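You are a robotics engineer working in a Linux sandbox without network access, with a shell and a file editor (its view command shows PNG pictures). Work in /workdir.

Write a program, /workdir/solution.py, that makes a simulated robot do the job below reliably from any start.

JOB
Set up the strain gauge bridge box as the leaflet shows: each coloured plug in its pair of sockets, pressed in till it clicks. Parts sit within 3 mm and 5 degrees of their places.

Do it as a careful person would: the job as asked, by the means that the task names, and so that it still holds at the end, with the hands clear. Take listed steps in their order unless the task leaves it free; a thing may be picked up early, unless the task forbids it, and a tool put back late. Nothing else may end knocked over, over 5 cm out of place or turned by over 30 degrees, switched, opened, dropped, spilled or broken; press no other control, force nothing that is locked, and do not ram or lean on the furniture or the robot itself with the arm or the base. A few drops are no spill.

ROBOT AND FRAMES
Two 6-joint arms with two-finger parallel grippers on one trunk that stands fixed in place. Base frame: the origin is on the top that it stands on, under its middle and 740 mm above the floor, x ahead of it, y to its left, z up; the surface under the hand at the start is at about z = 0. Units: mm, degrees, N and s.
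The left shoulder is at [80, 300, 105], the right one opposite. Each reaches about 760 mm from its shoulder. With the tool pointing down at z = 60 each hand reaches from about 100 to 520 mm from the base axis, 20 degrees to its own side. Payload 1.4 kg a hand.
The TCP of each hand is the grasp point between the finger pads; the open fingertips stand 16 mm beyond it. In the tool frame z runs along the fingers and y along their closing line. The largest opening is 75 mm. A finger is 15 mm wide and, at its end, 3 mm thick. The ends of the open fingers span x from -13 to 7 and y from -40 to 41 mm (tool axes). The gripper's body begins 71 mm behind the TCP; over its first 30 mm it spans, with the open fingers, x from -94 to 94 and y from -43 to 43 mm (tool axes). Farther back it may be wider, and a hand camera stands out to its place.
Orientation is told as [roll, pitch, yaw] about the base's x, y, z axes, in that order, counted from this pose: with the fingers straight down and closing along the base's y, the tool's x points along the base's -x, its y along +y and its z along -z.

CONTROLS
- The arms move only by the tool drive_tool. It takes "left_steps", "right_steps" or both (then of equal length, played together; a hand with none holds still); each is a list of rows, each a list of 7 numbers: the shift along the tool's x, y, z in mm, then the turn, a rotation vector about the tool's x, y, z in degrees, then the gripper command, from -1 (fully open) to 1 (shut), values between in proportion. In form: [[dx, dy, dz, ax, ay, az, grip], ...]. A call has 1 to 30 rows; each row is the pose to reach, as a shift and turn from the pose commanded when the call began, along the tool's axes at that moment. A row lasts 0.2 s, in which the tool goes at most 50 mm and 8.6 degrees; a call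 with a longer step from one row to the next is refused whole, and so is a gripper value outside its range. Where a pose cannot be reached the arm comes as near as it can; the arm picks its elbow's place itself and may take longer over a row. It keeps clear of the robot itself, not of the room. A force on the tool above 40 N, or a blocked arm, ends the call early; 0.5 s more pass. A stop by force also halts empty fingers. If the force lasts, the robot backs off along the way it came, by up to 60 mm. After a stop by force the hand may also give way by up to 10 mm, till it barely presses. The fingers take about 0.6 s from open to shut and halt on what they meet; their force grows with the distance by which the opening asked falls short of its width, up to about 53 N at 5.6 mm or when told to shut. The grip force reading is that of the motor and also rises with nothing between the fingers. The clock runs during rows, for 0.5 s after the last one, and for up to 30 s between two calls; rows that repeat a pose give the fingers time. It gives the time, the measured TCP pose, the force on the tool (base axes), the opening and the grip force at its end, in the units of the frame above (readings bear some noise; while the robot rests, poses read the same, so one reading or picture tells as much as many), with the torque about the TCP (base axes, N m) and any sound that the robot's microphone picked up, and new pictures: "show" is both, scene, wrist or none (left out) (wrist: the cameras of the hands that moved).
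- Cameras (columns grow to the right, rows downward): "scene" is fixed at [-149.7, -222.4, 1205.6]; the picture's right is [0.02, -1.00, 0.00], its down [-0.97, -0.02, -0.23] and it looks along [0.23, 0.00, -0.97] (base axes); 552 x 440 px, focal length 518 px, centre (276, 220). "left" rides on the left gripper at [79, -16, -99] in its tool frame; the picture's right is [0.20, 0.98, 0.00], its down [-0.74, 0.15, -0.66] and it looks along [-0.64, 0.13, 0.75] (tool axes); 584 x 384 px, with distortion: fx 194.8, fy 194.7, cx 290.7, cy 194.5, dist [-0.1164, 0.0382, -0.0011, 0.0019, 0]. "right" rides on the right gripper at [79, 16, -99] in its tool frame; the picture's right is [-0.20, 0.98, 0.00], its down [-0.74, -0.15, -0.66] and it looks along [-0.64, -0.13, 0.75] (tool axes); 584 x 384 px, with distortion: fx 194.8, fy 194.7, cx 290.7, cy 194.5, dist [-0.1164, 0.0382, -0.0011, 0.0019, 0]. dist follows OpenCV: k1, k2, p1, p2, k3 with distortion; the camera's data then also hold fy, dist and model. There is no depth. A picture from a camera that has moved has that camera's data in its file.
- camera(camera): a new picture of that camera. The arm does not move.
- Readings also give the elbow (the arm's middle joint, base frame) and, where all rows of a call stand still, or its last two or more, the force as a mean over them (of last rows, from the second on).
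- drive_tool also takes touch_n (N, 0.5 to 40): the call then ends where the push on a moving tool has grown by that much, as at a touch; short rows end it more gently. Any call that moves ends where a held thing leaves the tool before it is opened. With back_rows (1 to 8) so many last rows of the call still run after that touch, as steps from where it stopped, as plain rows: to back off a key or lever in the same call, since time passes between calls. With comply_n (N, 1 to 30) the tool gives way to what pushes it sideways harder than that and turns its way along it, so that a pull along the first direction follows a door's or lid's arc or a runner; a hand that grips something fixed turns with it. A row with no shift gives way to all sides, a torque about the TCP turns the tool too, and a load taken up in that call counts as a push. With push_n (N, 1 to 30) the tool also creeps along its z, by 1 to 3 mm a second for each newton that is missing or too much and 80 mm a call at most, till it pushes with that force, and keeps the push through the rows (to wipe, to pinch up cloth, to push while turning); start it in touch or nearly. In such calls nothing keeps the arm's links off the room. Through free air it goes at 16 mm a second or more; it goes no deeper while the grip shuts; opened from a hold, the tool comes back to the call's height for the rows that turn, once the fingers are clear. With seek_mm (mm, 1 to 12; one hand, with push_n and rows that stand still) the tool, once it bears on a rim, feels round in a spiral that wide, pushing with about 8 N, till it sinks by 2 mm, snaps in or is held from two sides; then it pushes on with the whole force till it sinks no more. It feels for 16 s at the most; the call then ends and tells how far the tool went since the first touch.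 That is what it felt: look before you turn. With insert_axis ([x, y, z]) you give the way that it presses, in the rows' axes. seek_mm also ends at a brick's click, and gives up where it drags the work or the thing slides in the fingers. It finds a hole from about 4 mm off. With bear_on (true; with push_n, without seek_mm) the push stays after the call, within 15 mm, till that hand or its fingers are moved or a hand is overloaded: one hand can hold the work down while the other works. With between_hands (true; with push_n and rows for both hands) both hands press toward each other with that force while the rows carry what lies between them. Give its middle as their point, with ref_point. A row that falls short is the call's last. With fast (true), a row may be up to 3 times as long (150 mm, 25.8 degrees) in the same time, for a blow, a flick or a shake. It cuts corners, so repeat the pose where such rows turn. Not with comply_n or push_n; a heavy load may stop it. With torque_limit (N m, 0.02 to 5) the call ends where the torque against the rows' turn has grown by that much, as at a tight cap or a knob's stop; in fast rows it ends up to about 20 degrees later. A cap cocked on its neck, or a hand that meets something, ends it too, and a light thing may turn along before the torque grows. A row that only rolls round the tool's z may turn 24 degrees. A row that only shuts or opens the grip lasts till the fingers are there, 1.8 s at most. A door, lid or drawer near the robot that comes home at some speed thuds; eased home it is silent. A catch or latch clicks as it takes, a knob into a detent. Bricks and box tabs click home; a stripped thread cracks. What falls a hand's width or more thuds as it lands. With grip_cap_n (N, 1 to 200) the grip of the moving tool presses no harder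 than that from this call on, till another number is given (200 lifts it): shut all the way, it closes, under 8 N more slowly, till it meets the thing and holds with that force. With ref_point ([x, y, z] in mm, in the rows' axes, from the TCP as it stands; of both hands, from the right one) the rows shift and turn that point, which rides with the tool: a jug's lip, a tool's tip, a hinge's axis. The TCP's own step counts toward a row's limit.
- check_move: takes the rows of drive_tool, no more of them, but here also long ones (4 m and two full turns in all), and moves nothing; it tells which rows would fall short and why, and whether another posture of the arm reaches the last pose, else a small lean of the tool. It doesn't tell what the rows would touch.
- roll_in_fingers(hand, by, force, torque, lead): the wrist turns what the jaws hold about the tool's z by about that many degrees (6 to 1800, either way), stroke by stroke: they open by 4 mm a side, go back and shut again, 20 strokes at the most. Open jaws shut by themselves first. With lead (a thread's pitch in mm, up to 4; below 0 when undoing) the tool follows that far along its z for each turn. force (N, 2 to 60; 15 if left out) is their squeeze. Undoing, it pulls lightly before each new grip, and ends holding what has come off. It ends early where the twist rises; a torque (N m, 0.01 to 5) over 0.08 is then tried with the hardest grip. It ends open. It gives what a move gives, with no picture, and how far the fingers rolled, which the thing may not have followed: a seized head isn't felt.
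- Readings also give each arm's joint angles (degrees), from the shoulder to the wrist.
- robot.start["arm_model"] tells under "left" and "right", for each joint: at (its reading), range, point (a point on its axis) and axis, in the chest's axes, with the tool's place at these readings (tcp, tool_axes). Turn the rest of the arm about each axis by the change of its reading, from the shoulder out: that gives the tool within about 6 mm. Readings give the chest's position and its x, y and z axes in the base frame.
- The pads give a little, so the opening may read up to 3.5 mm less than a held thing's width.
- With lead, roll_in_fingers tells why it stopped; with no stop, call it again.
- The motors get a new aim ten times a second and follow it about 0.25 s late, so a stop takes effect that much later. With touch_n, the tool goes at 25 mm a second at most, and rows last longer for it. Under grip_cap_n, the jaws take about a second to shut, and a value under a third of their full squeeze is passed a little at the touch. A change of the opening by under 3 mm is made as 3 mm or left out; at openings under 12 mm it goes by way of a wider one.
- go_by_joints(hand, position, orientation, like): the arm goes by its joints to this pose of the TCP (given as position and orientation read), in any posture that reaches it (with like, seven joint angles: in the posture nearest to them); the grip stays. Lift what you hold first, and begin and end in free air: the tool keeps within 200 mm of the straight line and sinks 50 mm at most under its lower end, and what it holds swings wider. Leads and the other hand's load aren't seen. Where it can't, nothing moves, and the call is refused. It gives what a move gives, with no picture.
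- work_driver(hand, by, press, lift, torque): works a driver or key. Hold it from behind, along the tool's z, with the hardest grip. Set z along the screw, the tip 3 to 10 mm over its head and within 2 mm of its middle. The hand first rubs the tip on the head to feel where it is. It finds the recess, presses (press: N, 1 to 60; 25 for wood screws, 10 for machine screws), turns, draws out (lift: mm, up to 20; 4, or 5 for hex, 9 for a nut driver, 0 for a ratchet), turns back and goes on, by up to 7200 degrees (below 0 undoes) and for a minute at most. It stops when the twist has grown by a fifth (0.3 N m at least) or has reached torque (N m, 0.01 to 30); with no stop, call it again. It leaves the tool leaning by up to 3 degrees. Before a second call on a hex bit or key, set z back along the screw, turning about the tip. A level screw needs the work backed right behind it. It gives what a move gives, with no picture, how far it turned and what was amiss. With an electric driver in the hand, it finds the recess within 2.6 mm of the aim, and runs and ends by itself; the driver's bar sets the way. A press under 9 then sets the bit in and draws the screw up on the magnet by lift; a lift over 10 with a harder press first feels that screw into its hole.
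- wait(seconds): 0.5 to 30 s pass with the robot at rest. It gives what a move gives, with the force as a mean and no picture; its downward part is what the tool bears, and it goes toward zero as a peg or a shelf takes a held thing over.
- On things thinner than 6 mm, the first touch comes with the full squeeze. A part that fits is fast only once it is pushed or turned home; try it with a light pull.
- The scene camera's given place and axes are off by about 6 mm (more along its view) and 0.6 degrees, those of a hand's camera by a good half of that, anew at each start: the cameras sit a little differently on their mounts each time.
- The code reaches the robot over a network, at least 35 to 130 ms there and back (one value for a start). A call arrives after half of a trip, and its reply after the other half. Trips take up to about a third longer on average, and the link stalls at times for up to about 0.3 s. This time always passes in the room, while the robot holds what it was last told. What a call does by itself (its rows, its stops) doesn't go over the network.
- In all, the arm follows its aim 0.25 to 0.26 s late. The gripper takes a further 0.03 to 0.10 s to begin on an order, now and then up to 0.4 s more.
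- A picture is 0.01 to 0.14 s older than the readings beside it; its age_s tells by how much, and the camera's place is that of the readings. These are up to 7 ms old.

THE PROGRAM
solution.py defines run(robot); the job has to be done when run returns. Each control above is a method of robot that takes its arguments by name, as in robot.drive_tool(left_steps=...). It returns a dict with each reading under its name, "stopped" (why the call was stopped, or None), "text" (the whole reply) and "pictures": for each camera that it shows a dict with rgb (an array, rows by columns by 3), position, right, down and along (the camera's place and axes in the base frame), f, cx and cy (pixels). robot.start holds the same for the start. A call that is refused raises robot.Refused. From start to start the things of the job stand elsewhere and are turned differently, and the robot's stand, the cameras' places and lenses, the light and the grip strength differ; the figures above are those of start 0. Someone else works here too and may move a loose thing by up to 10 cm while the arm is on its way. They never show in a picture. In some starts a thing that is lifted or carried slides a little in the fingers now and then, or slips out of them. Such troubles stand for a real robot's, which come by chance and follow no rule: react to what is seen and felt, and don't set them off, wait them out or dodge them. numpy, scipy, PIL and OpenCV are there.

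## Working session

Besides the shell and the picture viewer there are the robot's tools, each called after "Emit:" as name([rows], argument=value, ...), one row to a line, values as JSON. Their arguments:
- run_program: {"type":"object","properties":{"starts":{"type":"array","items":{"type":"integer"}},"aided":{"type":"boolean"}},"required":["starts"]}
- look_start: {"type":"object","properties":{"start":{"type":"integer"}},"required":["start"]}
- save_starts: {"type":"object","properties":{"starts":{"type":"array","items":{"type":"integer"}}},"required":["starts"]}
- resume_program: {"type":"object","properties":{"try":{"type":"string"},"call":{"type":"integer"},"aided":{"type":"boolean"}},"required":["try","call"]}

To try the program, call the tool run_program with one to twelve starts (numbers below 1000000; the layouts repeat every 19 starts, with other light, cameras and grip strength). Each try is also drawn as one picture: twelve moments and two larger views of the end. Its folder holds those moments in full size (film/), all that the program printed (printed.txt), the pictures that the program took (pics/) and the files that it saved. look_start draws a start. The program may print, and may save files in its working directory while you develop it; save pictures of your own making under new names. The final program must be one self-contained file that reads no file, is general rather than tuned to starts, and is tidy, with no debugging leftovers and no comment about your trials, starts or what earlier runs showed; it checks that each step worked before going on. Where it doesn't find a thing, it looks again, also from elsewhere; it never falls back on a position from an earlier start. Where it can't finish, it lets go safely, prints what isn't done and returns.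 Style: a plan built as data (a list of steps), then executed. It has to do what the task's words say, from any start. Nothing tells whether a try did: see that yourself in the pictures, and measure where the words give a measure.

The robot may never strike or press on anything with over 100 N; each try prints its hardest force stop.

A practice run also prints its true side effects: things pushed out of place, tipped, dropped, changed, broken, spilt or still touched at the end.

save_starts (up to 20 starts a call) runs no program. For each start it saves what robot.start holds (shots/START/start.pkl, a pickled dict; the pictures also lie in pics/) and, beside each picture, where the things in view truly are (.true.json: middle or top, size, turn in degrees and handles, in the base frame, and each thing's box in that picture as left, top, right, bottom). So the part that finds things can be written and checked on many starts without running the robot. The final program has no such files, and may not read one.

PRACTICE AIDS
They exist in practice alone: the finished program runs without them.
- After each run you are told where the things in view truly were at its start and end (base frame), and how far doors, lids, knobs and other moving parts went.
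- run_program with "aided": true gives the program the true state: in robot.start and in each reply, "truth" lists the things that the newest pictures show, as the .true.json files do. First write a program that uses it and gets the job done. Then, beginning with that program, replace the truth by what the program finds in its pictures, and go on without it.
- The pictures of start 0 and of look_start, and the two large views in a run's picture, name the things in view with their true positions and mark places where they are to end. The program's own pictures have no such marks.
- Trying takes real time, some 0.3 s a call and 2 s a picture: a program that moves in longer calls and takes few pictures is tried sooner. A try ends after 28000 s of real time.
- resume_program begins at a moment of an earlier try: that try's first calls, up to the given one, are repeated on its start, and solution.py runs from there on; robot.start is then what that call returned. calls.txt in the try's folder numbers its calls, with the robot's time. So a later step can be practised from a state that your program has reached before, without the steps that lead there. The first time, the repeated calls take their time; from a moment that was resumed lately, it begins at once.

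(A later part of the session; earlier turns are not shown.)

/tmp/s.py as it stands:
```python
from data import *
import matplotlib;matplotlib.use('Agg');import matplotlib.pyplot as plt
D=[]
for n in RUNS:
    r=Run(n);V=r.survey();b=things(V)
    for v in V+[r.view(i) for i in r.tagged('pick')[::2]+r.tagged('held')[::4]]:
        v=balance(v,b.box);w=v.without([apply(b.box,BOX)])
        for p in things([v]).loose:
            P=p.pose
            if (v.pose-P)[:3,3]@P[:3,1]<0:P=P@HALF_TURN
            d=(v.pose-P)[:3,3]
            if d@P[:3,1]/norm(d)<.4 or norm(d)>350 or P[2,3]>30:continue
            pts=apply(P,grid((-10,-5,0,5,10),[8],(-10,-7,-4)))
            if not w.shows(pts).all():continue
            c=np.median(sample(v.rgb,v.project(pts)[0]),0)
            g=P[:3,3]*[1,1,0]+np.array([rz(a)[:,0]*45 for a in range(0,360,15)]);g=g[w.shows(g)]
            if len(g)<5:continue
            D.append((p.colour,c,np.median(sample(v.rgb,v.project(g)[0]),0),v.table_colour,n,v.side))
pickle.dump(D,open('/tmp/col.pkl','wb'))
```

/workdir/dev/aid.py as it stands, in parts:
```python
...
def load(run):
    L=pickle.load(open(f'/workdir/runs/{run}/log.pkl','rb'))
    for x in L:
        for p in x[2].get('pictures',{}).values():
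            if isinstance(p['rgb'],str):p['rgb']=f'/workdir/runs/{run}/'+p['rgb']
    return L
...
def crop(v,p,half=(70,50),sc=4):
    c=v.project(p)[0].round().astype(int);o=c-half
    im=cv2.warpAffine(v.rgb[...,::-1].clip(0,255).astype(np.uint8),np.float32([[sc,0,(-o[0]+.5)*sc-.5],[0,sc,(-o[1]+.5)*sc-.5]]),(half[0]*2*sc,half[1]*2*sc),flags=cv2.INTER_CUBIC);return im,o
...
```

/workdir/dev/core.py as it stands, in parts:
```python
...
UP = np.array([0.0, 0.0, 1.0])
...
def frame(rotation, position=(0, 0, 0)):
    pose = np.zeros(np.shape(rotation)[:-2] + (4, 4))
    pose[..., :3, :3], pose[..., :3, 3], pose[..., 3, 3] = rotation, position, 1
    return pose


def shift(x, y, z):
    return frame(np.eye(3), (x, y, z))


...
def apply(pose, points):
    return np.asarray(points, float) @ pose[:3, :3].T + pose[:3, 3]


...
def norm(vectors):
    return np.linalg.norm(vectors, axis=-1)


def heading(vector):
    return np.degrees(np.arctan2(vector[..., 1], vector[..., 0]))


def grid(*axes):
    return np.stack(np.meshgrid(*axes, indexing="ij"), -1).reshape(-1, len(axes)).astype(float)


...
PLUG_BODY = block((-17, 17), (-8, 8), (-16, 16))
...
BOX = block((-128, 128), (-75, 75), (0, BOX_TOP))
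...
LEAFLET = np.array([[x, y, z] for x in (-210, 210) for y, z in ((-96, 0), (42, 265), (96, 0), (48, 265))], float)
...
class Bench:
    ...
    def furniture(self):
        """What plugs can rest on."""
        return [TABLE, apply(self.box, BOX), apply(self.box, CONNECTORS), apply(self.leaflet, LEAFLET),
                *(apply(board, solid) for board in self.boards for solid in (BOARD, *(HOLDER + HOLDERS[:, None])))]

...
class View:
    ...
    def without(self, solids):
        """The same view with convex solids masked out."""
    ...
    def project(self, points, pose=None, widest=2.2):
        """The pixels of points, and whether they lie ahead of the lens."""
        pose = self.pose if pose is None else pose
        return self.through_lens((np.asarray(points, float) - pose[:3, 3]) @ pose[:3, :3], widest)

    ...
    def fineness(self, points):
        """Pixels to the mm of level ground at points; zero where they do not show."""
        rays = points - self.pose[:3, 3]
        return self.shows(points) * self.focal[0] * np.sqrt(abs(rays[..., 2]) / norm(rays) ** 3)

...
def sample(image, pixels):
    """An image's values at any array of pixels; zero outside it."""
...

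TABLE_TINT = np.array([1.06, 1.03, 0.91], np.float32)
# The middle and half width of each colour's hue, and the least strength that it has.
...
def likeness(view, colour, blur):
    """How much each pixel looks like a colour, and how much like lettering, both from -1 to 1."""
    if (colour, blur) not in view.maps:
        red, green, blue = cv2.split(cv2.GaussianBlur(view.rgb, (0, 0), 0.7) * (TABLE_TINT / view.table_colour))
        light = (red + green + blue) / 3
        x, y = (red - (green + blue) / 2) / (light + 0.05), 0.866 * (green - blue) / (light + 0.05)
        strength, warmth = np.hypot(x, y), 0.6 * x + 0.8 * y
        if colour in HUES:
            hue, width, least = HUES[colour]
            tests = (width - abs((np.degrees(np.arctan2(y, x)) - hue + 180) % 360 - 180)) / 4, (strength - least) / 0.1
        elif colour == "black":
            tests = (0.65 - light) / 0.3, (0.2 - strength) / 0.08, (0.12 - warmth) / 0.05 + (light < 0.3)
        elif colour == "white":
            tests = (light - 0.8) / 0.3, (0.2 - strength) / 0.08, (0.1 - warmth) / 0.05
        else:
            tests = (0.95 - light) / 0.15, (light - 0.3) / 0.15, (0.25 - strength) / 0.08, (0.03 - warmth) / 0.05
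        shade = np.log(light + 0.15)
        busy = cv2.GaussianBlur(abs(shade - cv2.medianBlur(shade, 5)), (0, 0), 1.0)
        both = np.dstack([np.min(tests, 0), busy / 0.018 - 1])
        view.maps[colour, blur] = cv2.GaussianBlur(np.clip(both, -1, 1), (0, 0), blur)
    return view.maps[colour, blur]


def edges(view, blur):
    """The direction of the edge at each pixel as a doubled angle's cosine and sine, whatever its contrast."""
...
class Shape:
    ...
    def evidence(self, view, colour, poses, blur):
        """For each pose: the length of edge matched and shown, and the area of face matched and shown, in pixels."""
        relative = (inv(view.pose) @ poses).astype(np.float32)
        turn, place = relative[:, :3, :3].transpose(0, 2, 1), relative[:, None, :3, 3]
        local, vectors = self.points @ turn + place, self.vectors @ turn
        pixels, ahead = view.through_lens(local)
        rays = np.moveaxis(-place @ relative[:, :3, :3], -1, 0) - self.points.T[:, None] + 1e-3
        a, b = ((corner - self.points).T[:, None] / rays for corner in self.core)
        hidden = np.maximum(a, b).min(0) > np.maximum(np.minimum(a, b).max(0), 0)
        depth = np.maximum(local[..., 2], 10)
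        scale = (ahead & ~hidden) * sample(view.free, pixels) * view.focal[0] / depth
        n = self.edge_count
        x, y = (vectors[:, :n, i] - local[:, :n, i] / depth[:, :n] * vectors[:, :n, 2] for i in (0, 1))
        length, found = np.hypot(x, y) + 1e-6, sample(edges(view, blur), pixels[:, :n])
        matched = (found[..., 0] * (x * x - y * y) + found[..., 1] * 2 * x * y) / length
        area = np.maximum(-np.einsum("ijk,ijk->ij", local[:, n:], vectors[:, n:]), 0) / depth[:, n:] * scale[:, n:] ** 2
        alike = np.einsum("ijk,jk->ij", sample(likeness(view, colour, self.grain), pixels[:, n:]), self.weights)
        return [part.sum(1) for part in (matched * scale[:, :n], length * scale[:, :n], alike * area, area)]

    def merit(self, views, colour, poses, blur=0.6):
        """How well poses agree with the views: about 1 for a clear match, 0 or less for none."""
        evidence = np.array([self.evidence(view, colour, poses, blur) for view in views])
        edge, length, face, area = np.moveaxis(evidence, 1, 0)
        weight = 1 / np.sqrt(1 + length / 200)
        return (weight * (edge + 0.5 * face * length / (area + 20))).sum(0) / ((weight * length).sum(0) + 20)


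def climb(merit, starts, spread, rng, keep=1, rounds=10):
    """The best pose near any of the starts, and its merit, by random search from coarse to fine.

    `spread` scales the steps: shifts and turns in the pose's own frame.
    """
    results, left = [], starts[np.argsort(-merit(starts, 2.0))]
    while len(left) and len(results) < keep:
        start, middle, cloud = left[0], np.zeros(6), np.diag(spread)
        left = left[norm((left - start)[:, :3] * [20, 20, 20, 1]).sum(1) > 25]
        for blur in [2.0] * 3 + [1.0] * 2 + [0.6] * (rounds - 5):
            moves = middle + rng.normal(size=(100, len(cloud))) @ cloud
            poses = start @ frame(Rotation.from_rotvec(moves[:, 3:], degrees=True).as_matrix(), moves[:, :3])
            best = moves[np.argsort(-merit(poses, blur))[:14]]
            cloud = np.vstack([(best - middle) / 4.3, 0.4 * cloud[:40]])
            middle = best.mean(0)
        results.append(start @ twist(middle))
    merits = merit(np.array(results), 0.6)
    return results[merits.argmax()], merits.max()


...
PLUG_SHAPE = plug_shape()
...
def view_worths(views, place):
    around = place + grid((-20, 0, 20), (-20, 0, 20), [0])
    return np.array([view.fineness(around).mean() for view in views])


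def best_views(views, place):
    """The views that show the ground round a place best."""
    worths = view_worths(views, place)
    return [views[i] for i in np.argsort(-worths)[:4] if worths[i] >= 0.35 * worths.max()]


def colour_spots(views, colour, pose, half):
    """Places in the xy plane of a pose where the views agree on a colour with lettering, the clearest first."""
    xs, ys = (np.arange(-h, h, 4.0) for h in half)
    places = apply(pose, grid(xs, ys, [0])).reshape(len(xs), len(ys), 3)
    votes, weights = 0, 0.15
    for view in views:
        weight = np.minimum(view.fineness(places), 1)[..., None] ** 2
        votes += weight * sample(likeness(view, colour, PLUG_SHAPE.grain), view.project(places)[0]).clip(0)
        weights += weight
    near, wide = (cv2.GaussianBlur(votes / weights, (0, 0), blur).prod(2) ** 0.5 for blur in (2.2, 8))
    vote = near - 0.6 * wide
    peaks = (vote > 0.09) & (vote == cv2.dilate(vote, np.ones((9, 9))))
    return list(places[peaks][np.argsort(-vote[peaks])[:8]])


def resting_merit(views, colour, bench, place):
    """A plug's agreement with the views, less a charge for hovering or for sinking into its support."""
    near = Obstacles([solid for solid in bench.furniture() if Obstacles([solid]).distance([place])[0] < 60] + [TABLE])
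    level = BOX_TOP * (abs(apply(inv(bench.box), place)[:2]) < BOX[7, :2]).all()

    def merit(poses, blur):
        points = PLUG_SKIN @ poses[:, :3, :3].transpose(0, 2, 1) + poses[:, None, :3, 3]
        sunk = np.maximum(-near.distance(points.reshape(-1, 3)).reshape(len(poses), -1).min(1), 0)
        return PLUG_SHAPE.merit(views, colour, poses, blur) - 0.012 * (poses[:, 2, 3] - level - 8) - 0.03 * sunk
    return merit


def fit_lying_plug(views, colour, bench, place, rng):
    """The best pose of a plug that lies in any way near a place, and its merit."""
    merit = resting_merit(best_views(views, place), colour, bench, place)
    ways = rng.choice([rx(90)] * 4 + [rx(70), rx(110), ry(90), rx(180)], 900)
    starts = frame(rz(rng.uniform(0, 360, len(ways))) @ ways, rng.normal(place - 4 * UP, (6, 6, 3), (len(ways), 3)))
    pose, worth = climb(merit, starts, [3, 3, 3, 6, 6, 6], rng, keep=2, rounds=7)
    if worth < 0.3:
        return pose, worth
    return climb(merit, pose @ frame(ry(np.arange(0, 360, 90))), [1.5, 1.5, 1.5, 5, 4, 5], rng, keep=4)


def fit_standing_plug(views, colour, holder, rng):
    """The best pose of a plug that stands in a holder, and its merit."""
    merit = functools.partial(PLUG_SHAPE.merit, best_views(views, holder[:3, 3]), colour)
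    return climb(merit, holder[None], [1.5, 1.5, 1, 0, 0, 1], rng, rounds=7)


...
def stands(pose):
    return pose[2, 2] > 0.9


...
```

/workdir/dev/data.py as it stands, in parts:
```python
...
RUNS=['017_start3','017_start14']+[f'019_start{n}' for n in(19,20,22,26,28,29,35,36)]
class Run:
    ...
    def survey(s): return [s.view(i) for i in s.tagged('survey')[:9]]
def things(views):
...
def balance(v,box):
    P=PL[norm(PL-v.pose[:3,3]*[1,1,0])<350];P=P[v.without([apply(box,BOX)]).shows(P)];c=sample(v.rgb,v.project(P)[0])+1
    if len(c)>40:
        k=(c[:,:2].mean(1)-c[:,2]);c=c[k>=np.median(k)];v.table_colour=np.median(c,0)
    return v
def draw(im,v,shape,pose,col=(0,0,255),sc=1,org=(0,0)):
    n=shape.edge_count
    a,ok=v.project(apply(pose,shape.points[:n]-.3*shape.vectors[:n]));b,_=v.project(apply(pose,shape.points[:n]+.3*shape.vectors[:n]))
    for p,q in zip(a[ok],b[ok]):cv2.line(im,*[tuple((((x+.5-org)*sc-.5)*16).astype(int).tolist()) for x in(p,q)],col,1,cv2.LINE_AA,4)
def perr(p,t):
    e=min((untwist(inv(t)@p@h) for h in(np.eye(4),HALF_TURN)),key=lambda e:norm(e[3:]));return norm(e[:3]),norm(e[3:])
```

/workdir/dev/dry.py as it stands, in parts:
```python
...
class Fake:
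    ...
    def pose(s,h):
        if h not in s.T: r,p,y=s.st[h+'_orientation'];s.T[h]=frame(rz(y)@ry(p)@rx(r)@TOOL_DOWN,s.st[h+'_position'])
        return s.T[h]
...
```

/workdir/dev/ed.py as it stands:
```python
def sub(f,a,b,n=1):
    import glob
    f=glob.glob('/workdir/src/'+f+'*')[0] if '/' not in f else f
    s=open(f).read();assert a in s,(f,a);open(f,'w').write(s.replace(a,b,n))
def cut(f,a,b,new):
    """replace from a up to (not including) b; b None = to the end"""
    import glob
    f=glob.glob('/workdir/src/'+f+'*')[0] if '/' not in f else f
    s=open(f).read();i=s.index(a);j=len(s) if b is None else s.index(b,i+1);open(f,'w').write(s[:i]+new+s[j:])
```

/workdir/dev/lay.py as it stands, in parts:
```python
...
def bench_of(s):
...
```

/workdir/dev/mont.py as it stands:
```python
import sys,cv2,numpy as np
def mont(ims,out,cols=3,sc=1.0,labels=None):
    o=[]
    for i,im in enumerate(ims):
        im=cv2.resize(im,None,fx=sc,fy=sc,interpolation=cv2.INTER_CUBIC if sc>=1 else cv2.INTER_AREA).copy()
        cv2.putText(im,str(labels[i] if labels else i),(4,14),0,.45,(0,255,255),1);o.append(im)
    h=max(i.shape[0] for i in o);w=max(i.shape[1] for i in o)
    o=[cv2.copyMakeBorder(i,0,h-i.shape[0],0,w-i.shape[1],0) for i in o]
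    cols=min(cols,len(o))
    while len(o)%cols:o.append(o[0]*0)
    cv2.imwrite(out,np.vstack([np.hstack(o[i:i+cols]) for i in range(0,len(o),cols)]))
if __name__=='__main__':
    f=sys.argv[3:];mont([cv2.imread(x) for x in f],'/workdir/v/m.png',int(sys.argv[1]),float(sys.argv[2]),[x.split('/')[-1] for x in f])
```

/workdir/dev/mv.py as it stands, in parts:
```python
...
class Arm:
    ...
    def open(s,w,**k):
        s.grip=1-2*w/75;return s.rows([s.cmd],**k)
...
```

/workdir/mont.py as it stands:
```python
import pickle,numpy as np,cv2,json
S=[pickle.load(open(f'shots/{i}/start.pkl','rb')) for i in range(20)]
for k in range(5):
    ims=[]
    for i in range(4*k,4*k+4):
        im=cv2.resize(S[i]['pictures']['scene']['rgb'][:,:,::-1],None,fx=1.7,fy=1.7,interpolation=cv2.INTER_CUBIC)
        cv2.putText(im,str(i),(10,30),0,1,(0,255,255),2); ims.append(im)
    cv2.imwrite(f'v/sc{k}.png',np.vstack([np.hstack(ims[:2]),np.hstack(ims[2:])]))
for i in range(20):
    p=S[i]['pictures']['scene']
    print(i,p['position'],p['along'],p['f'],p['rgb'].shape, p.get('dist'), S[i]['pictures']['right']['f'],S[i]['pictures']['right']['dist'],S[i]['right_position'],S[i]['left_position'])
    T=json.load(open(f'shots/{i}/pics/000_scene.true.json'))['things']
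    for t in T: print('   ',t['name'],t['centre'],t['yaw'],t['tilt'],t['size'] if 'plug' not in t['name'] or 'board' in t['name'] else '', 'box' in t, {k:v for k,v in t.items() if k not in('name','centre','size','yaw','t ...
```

```bash
cd /workdir && sed -i '/matplotlib/d' /tmp/s.py && ./py /tmp/s.py; cat > /tmp/s2.py <<'E'
from data import *
D=pickle.load(open('/tmp/col.pkl','rb'))
def f(c,t):
    r,g,b=c/t;l=(r+g+b)/3;return (r-(g+b)/2)/(l+.05),.866*(g-b)/(l+.05),l
P=lambda a:np.percentile(a,[0,3,20,50,80,97,100],axis=0).T
for ref in (3,2):
  print('ref',ref)
  for c in 'black white'.split():
    A=np.array([f(d[1],d[ref]) for d in D if d[0]==c]);print(c,len(A));print(P(A))
A=np.array([f(d[2],d[3]) for d in D]);print('ground');print(P(A))
A=np.array([f(d[3],200) for d in D]);print('table');print(P(A))
for c in HUES:
    A=np.array([f(d[1]*TABLE_TINT,d[3]) for d in D if d[0]==c])
    if len(A):print(c,len(A));print(P(np.c_[heading(A),norm(A[:,:2]),A[:,2]]))
E
./py /tmp/s2.py
```

```text
ref 3
black 60
[[-0.14 -0.12 -0.1  -0.08 -0.06 -0.02  0.61]
 [-0.15 -0.14 -0.12 -0.1  -0.08 -0.05  0.79]
 [ 0.05  0.16  0.23  0.34  0.57  0.69  0.78]]
white 103
[[-0.56 -0.32 -0.11 -0.1  -0.08 -0.06 -0.05]
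 [-0.42 -0.28 -0.13 -0.12 -0.09 -0.07  0.51]
 [ 0.14  0.52  1.03  1.19  1.28  1.37  1.54]]
ref 2
black 60
[[-0.14 -0.12 -0.09 -0.07 -0.04  0.06  0.59]
 [-0.15 -0.14 -0.12 -0.1  -0.07  0.03  0.77]
 [ 0.06  0.17  0.29  0.35  0.57  0.68  0.89]]
white 103
[[-0.38 -0.18 -0.11 -0.09 -0.05  0.07  0.08]
 [-0.29 -0.16 -0.13 -0.1  -0.04  0.04  0.31]
 [ 0.26  0.77  1.13  1.25  1.38  1.92  2.05]]
ground
[[-0.48 -0.17 -0.04 -0.01  0.01  0.04  0.19]
 [-0.18 -0.16 -0.05 -0.01  0.01  0.03  0.24]
 [ 0.52  0.6   0.83  0.96  1.05  1.17  1.29]]
table
[[0.04 0.05 0.09 0.12 0.15 0.19 0.2 ]
 [0.07 0.08 0.11 0.13 0.15 0.18 0.19]
 [0.63 0.69 0.77 0.88 0.98 1.06 1.14]]
red 59
[[-0.84  0.01  1.2   2.88  3.92  6.38  7.15]
 [ 0.54  0.63  0.69  0.84  1.04  1.23  1.42]
 [ 0.16  0.35  0.55  0.64  0.79  0.81  0.91]]
yellow 46
[[50.79 50.91 51.87 52.94 53.68 54.51 54.66]
 [ 0.4   0.44  0.71  0.92  1.06  1.14  1.16]
 [ 0.48  0.58  0.78  0.84  0.93  1.03  1.1 ]]
green 56
[[138.06 141.31 142.35 144.44 146.06 147.64 147.97]
 [  0.24   0.3    0.42   0.58   0.69   0.8    0.86]
 [  0.27   0.36   0.45   0.52   0.68   0.82   0.88]]
```

```bash
cd /workdir && cat > /tmp/e.py <<'E'
from ed import *
sub('f_','''            tests = (0.65 - light) / 0.3, (0.2 - strength) / 0.08, (0.12 - warmth) / 0.05 + (light < 0.3)
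''','''            tests = (0.85 - light) / 0.25, (0.25 - strength) / 0.08, (0.08 - abs(warmth)) / 0.04 + (4 - 10 * light).clip(0)
''')
sub('f_','''(light - 0.8) / 0.3, (0.2 - strength) / 0.08, (0.1 - warmth) / 0.05''','''(light - 0.55) / 0.5, (0.22 - strength) / 0.08, (0.11 - warmth) / 0.07''')
E
./py /tmp/e.py; cat > /tmp/t4.py <<'E'
from data import *
import core
rng=np.random.default_rng(0)
ims=[];lab=[];res=[];t0=time.time()
for n in RUNS[int(sys.argv[1])::2]:
    r=Run(n);V=r.survey();b=things(V);V=[balance(v,b.box).without([apply(b.box,BOX),apply(b.leaflet,LEAFLET)]+[apply(p.pose,PLUG_BODY) for p in b.loose if stands(p.pose)]) for v in V]
    for p in b.loose:
        if stands(p.pose):continue
        pl=p.pose[:3,3];S=colour_spots(V,p.colour,shift(350,0,15),(400,850));k=[i for i,s in enumerate(S) if norm((s-pl)[:2])<22]
        s=S[k[0]] if k else pl*[1,1,0]+15*UP
        f,m=fit_lying_plug(V,p.colour,b,s,rng)
        t,mt=climb(resting_merit(best_views(V,s),p.colour,b,s),p.pose[None],[1.5,1.5,1.5,5,4,5],rng)
        e=perr(f,t);ok=e[1]<15 and e[0]<6;w=view_worths(V,pl)
        res.append((ok,bool(k),m))
        if not ok or not k or m<.5:
            print(n[4:],p.colour,'spot',k,len(S),'m %.2f true %.2f'%(m,mt),np.round(e),np.round(perr(t,p.pose)),np.sort(w)[::-1][:3])
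            for j,v in enumerate(best_views(V,pl)[:2]):
                im,org=crop(v,pl,(30,30),3);draw(im,v,PLUG_SHAPE,f,(0,0,255),3,org) if j==0 else 0;ims.append(im);lab.append(n[9:]+p.colour)
print(len(res),np.mean(res,0),time.time()-t0)
mont(ims[:60],f'v/m{sys.argv[1]}.png',10,1.0,lab)
E
cat > two <<'E'
#!/bin/sh
cd /workdir; ./py $1 0 $2 $3 > /tmp/o0 2>&1 & sleep 1; ./py $1 1 $2 $3; wait; cat /tmp/o0; python3 dev/mont.py 1 1 v/m0.png v/m1.png
E
chmod +x two; ./two /tmp/t4.py
```

```text
start14 black spot [] 8 m 0.47 true 0.47 [0. 0.] [1. 1.] [0.7  0.32 0.14]
start14 white spot [] 8 m 0.48 true 0.48 [0. 1.] [1. 3.] [0.55 0.19 0.15]
start20 black spot [0] 8 m 0.45 true 0.54 [12. 78.] [2. 5.] [0.32 0.31 0.22]
start20 white spot [] 8 m 0.52 true 0.45 [ 6. 33.] [2. 9.] [0.56 0.3  0.3 ]
start26 yellow spot [0] 1 m 0.54 true 0.81 [11. 92.] [1. 2.] [0.34 0.23 0.08]
start26 white spot [0] 8 m 0.53 true 0.59 [6. 1.] [1. 1.] [0.76 0.71 0.52]
start26 black spot [0] 8 m 0.43 true 0.63 [  9. 167.] [1. 2.] [0.65 0.33 0.3 ]
start29 yellow spot [0] 1 m 0.95 true 0.65 [  2. 149.] [14. 18.] [0.7  0.69 0.65]
start29 black spot [1, 2] 8 m 0.47 true 0.54 [6. 2.] [1. 1.] [0.67 0.44 0.43]
start29 green spot [0] 1 m 0.57 true 0.56 [  1. 176.] [2. 6.] [0.34 0.32 0.  ]
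35 [0.77 0.91 0.66] 33.673197507858276
start19 black spot [2] 8 m 0.45 true 0.40 [ 3. 91.] [2. 1.] [0.38 0.11 0.  ]
start19 white spot [] 8 m 0.63 true 0.48 [  8. 145.] [3. 2.] [0.39 0.16 0.  ]
start22 white spot [5] 8 m 0.45 true 0.41 [  9. 164.] [1. 2.] [0.42 0.   0.  ]
start28 white spot [] 8 m 0.70 true 0.70 [0. 0.] [1. 1.] [0.83 0.47 0.37]
start35 white spot [5] 8 m 0.38 true 0.53 [ 28. 177.] [2. 2.] [0.69 0.24 0.24]
35 [0.89 0.94 0.74] 35.0763475894928
```

```bash
cd /workdir && cat > /tmp/s.py <<'E'
from data import *
ims=[]
for s in range(19):
    b=bench_of(s);im=np.full((225,400,3),230,np.uint8)
    P=lambda p:np.c_[(750-p[:,1])/4,(780-p[:,0])/4].astype(np.int32)
    for so in STAND+b.furniture()[1:]:cv2.polylines(im,[cv2.convexHull(P(so))],True,(90,90,90),1)
    for p in b.loose:cv2.fillConvexPoly(im,cv2.convexHull(P(apply(p.pose,PLUG_BODY))),dict(black=(0,0,0),white=(255,0,255),red=(0,0,255),green=(0,150,0),blue=(255,0,0),yellow=(0,200,200),orange=(0,128,255))[p.colour])
    ims.append(im);print(s,len(b.loose),max(round(norm((p.pose-b.box)[:2,3])) for p in b.loose),end=' | ')
mont(ims,'v/m.png',4,1.0)
E
./py /tmp/s.py
```

```text
0 11 423 | 1 11 397 | 2 11 395 | 3 11 295 | 4 11 387 | 5 11 346 | 6 11 313 | 7 11 376 | 8 11 285 | 9 11 334 | 10 11 325 | 11 11 400 | 12 11 395 | 13 11 430 | 14 11 409 | 15 11 420 | 16 11 407 | 17 11 351 | 18 11 408 | 
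```

View /workdir/v/m.png

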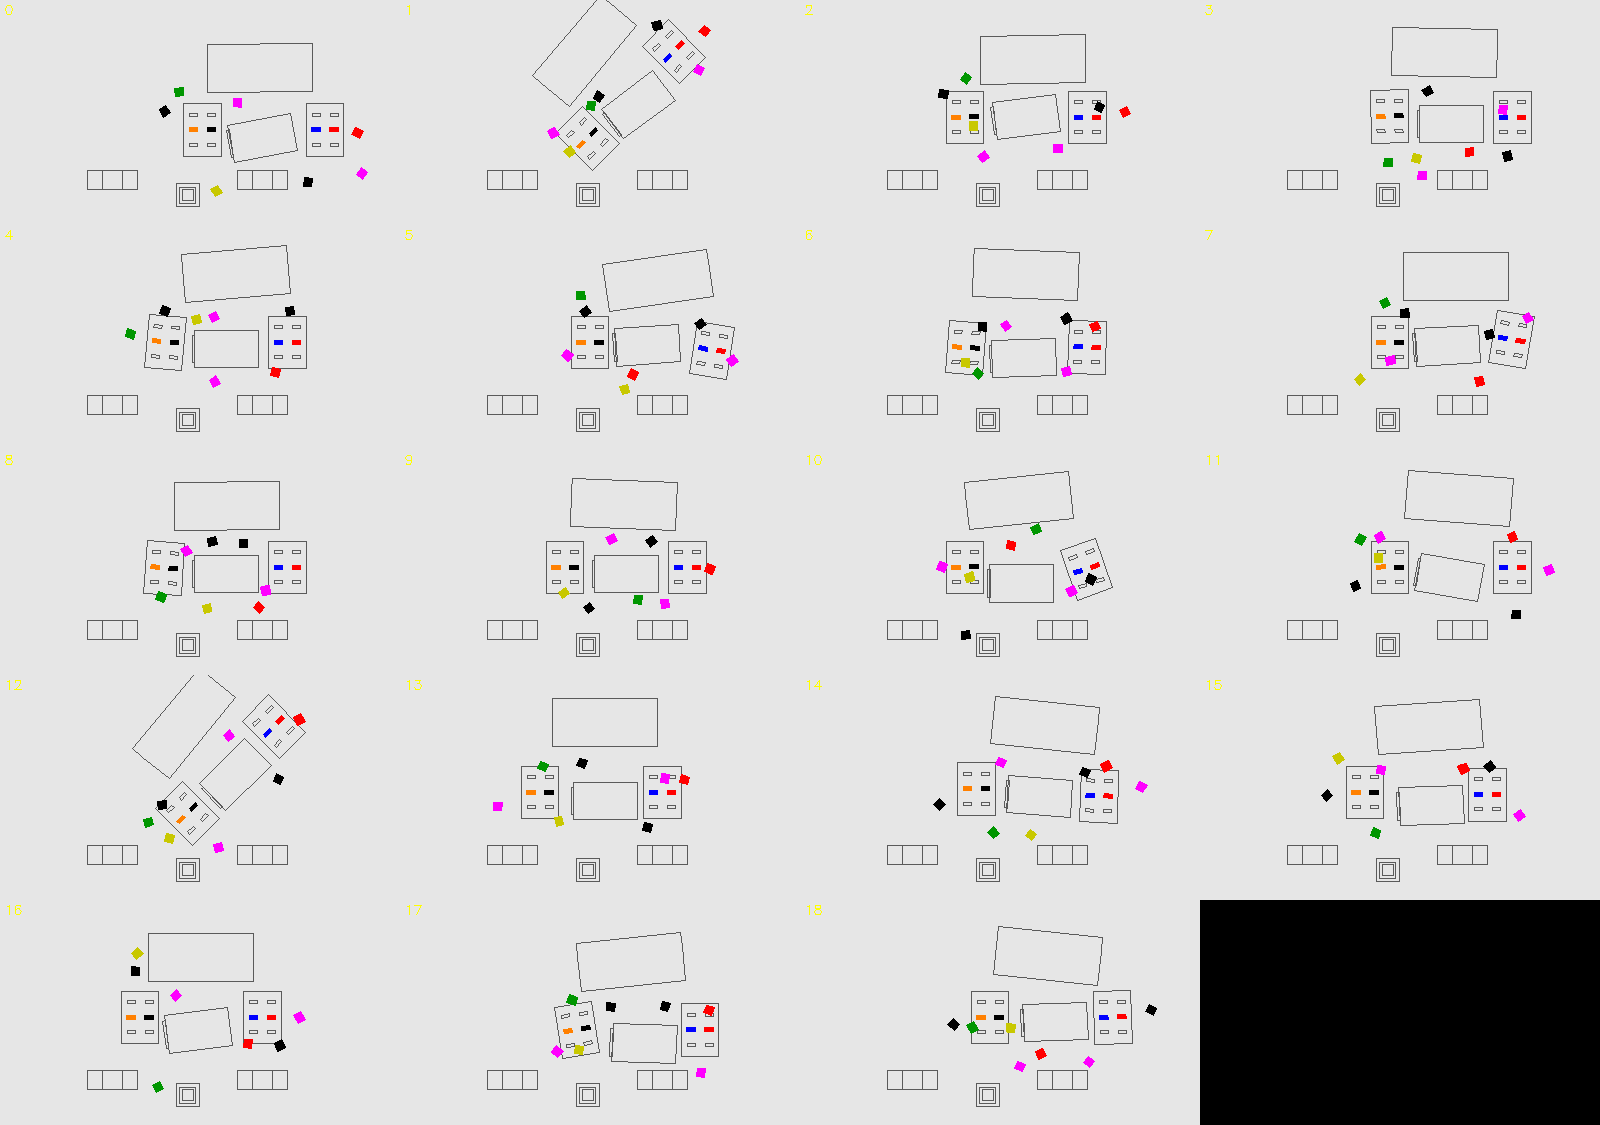

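```bash
cd /workdir && cat > /tmp/e.py <<'E'
from ed import *
sub('f_','''        length, found = np.hypot(x, y) + 1e-6, sample(edges(view, blur), pixels[:, :n])
''','''        blur = min(BLURS, key=lambda level: abs(level - blur * (0.5 + 120 / norm(place[0, 0]))))
        length, found = np.hypot(x, y) + 1e-6, sample(edges(view, blur), pixels[:, :n])
''')
sub('f_','TABLE_TINT =','BLURS = (0.6, 1.0, 2.0, 3.2)\nTABLE_TINT =')
sub('f_','blur=0.6','blur=0.0')
sub('f_','[0.6] * (rounds - 5)','[0.0] * (rounds - 5)')
sub('f_','merit(np.array(results), 0.6)','merit(np.array(results), 0.0)')
cut('g_','def fit_lying_plug','def fit_standing_plug','''def fit_lying_plug(views, colour, bench, place, rng, effort=1):
    """The best pose of a plug that lies in any way near a place, and its merit."""
    merit = resting_merit(best_views(views, place), colour, bench, place)
    ways = rng.choice([rx(90)] * 6 + [rx(70), rx(110), ry(90), rx(180)], 800 * effort)
    starts = frame(rz(rng.uniform(0, 360, len(ways))) @ ways, rng.normal(place - 3 * UP, (7, 7, 4), (len(ways), 3)))
    pose, worth = climb(merit, starts, [3, 3, 3, 6, 6, 6], rng, keep=2 * effort, rounds=6)
    for _ in range(effort * (worth > 0.25)):
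        pose, worth = climb(merit, pose @ frame(ry(np.arange(0, 360, 90))), [2, 2, 2, 6, 4, 6], rng, keep=4, rounds=8)
    return pose, worth


''')
sub('g_','''        return PLUG_SHAPE.merit(views, colour, poses, blur) - 0.012 * (poses[:, 2, 3] - level - 8) - 0.03 * sunk
''','''        charge = 0.008 * (poses[:, 2, 3] - level - 8) + 0.03 * sunk + 0.15 * (1 - abs(poses[:, 2, 1]))
        return PLUG_SHAPE.merit(views, colour, poses, blur) - charge
''')
sub('g_','less a charge for hovering or for sinking into its support','less a charge for hovering, sinking in or not lying flat')
sub('g_','''    vote = near - 0.6 * wide
    peaks = (vote > 0.09)''','''    vote = (near - 0.6 * wide) * odds(places)
    peaks = (vote > 0.05)''')
sub('g_','def colour_spots(views, colour, pose, half)','def colour_spots(views, colour, pose, half, odds)')
E
./py /tmp/e.py; sed -i 's/(400,850))/(400,850),lambda P:np.clip((650-norm(P-b.box[:3,3]))\/250,0,1)*(P[...,0]>-20))/; s/fit_lying_plug(V,p.colour,b,s,rng)/fit_lying_plug(V,p.colour,b,s,rng,2)/' /tmp/t4.py; ./two /tmp/t4.py
```

```text
start14 white spot [3] 8 m 0.58 true 0.57 [  6. 151.] [0. 1.] [0.59 0.57 0.39]
start14 black spot [] 8 m 0.49 true 0.49 [0. 1.] [1. 1.] [0.7  0.32 0.14]
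start14 white spot [] 8 m 0.48 true 0.48 [0. 1.] [1. 3.] [0.55 0.19 0.15]
start20 black spot [0] 8 m 0.62 true 0.56 [  2. 176.] [2. 5.] [0.32 0.31 0.22]
start20 white spot [] 8 m 0.54 true 0.47 [  6. 151.] [3. 9.] [0.56 0.3  0.3 ]
start26 yellow spot [0] 1 m 0.91 true 0.81 [  1. 178.] [2. 3.] [0.34 0.23 0.08]
start29 yellow spot [0] 1 m 0.98 true 0.75 [  1. 149.] [14. 17.] [0.7  0.69 0.65]
start29 green spot [0] 1 m 0.57 true 0.56 [  2. 174.] [2. 6.] [0.34 0.32 0.  ]
35 [0.83 0.91 0.69] 45.466331481933594
start19 black spot [2] 8 m 0.55 true 0.39 [ 10. 177.] [2. 2.] [0.38 0.11 0.  ]
start19 white spot [] 8 m 0.63 true 0.49 [  8. 145.] [2. 2.] [0.39 0.16 0.  ]
start22 white spot [5] 8 m 0.63 true 0.43 [ 11. 143.] [2. 3.] [0.42 0.   0.  ]
start28 white spot [] 8 m 0.70 true 0.70 [1. 1.] [1. 1.] [0.83 0.47 0.37]
start35 white spot [] 8 m 0.53 true 0.53 [0. 1.] [2. 2.] [0.69 0.24 0.24]
35 [0.91 0.91 0.75] 48.3467161655426
```

```bash
cd /workdir && cat > /tmp/s.py <<'E'
from data import *
ims=[]
for n,c in(('017_start14','white'),('017_start14','black'),('019_start28','white'),('019_start35','white')):
    r=Run(n);V=r.survey();b=things(V);V=[balance(v,b.box).without([apply(b.box,BOX),apply(b.leaflet,LEAFLET)]+[apply(p.pose,PLUG_BODY) for p in b.loose if stands(p.pose)]) for v in V]
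    xs,ys=np.arange(700,-50,-3.),np.arange(450,-800,-3.);places=grid(xs,ys,[15]).reshape(len(xs),len(ys),3);votes,weights=0,.15;col=0
    for view in V:
        w=np.minimum(view.fineness(places),1)[...,None]**2;px=view.project(places)[0]
        votes+=w*sample(likeness(view,c,.6),px).clip(0);weights+=w;col+=w*sample(view.rgb,px)
    m=votes/weights;near,wide=(cv2.GaussianBlur(m,(0,0),bl*4/3).prod(2)**.5 for bl in(2.2,8))
    o=[(col/(weights-.149))[...,::-1],np.dstack([m[...,0],m[...,1],m[...,1]])*255,np.dstack([near-.6*wide]*3)*800]
    o=[np.ascontiguousarray(x).clip(0,255).astype(np.uint8) for x in o]
    for p in b.loose:
        if p.colour==c:cv2.circle(o[2],(int((450-p.pose[1,3])/3),int((700-p.pose[0,3])/3)),12,(0,0,255))
    ims+=o
mont(ims,'v/m.png',3,1.3)
E
./py /tmp/s.py
```

```text
(no output)
```

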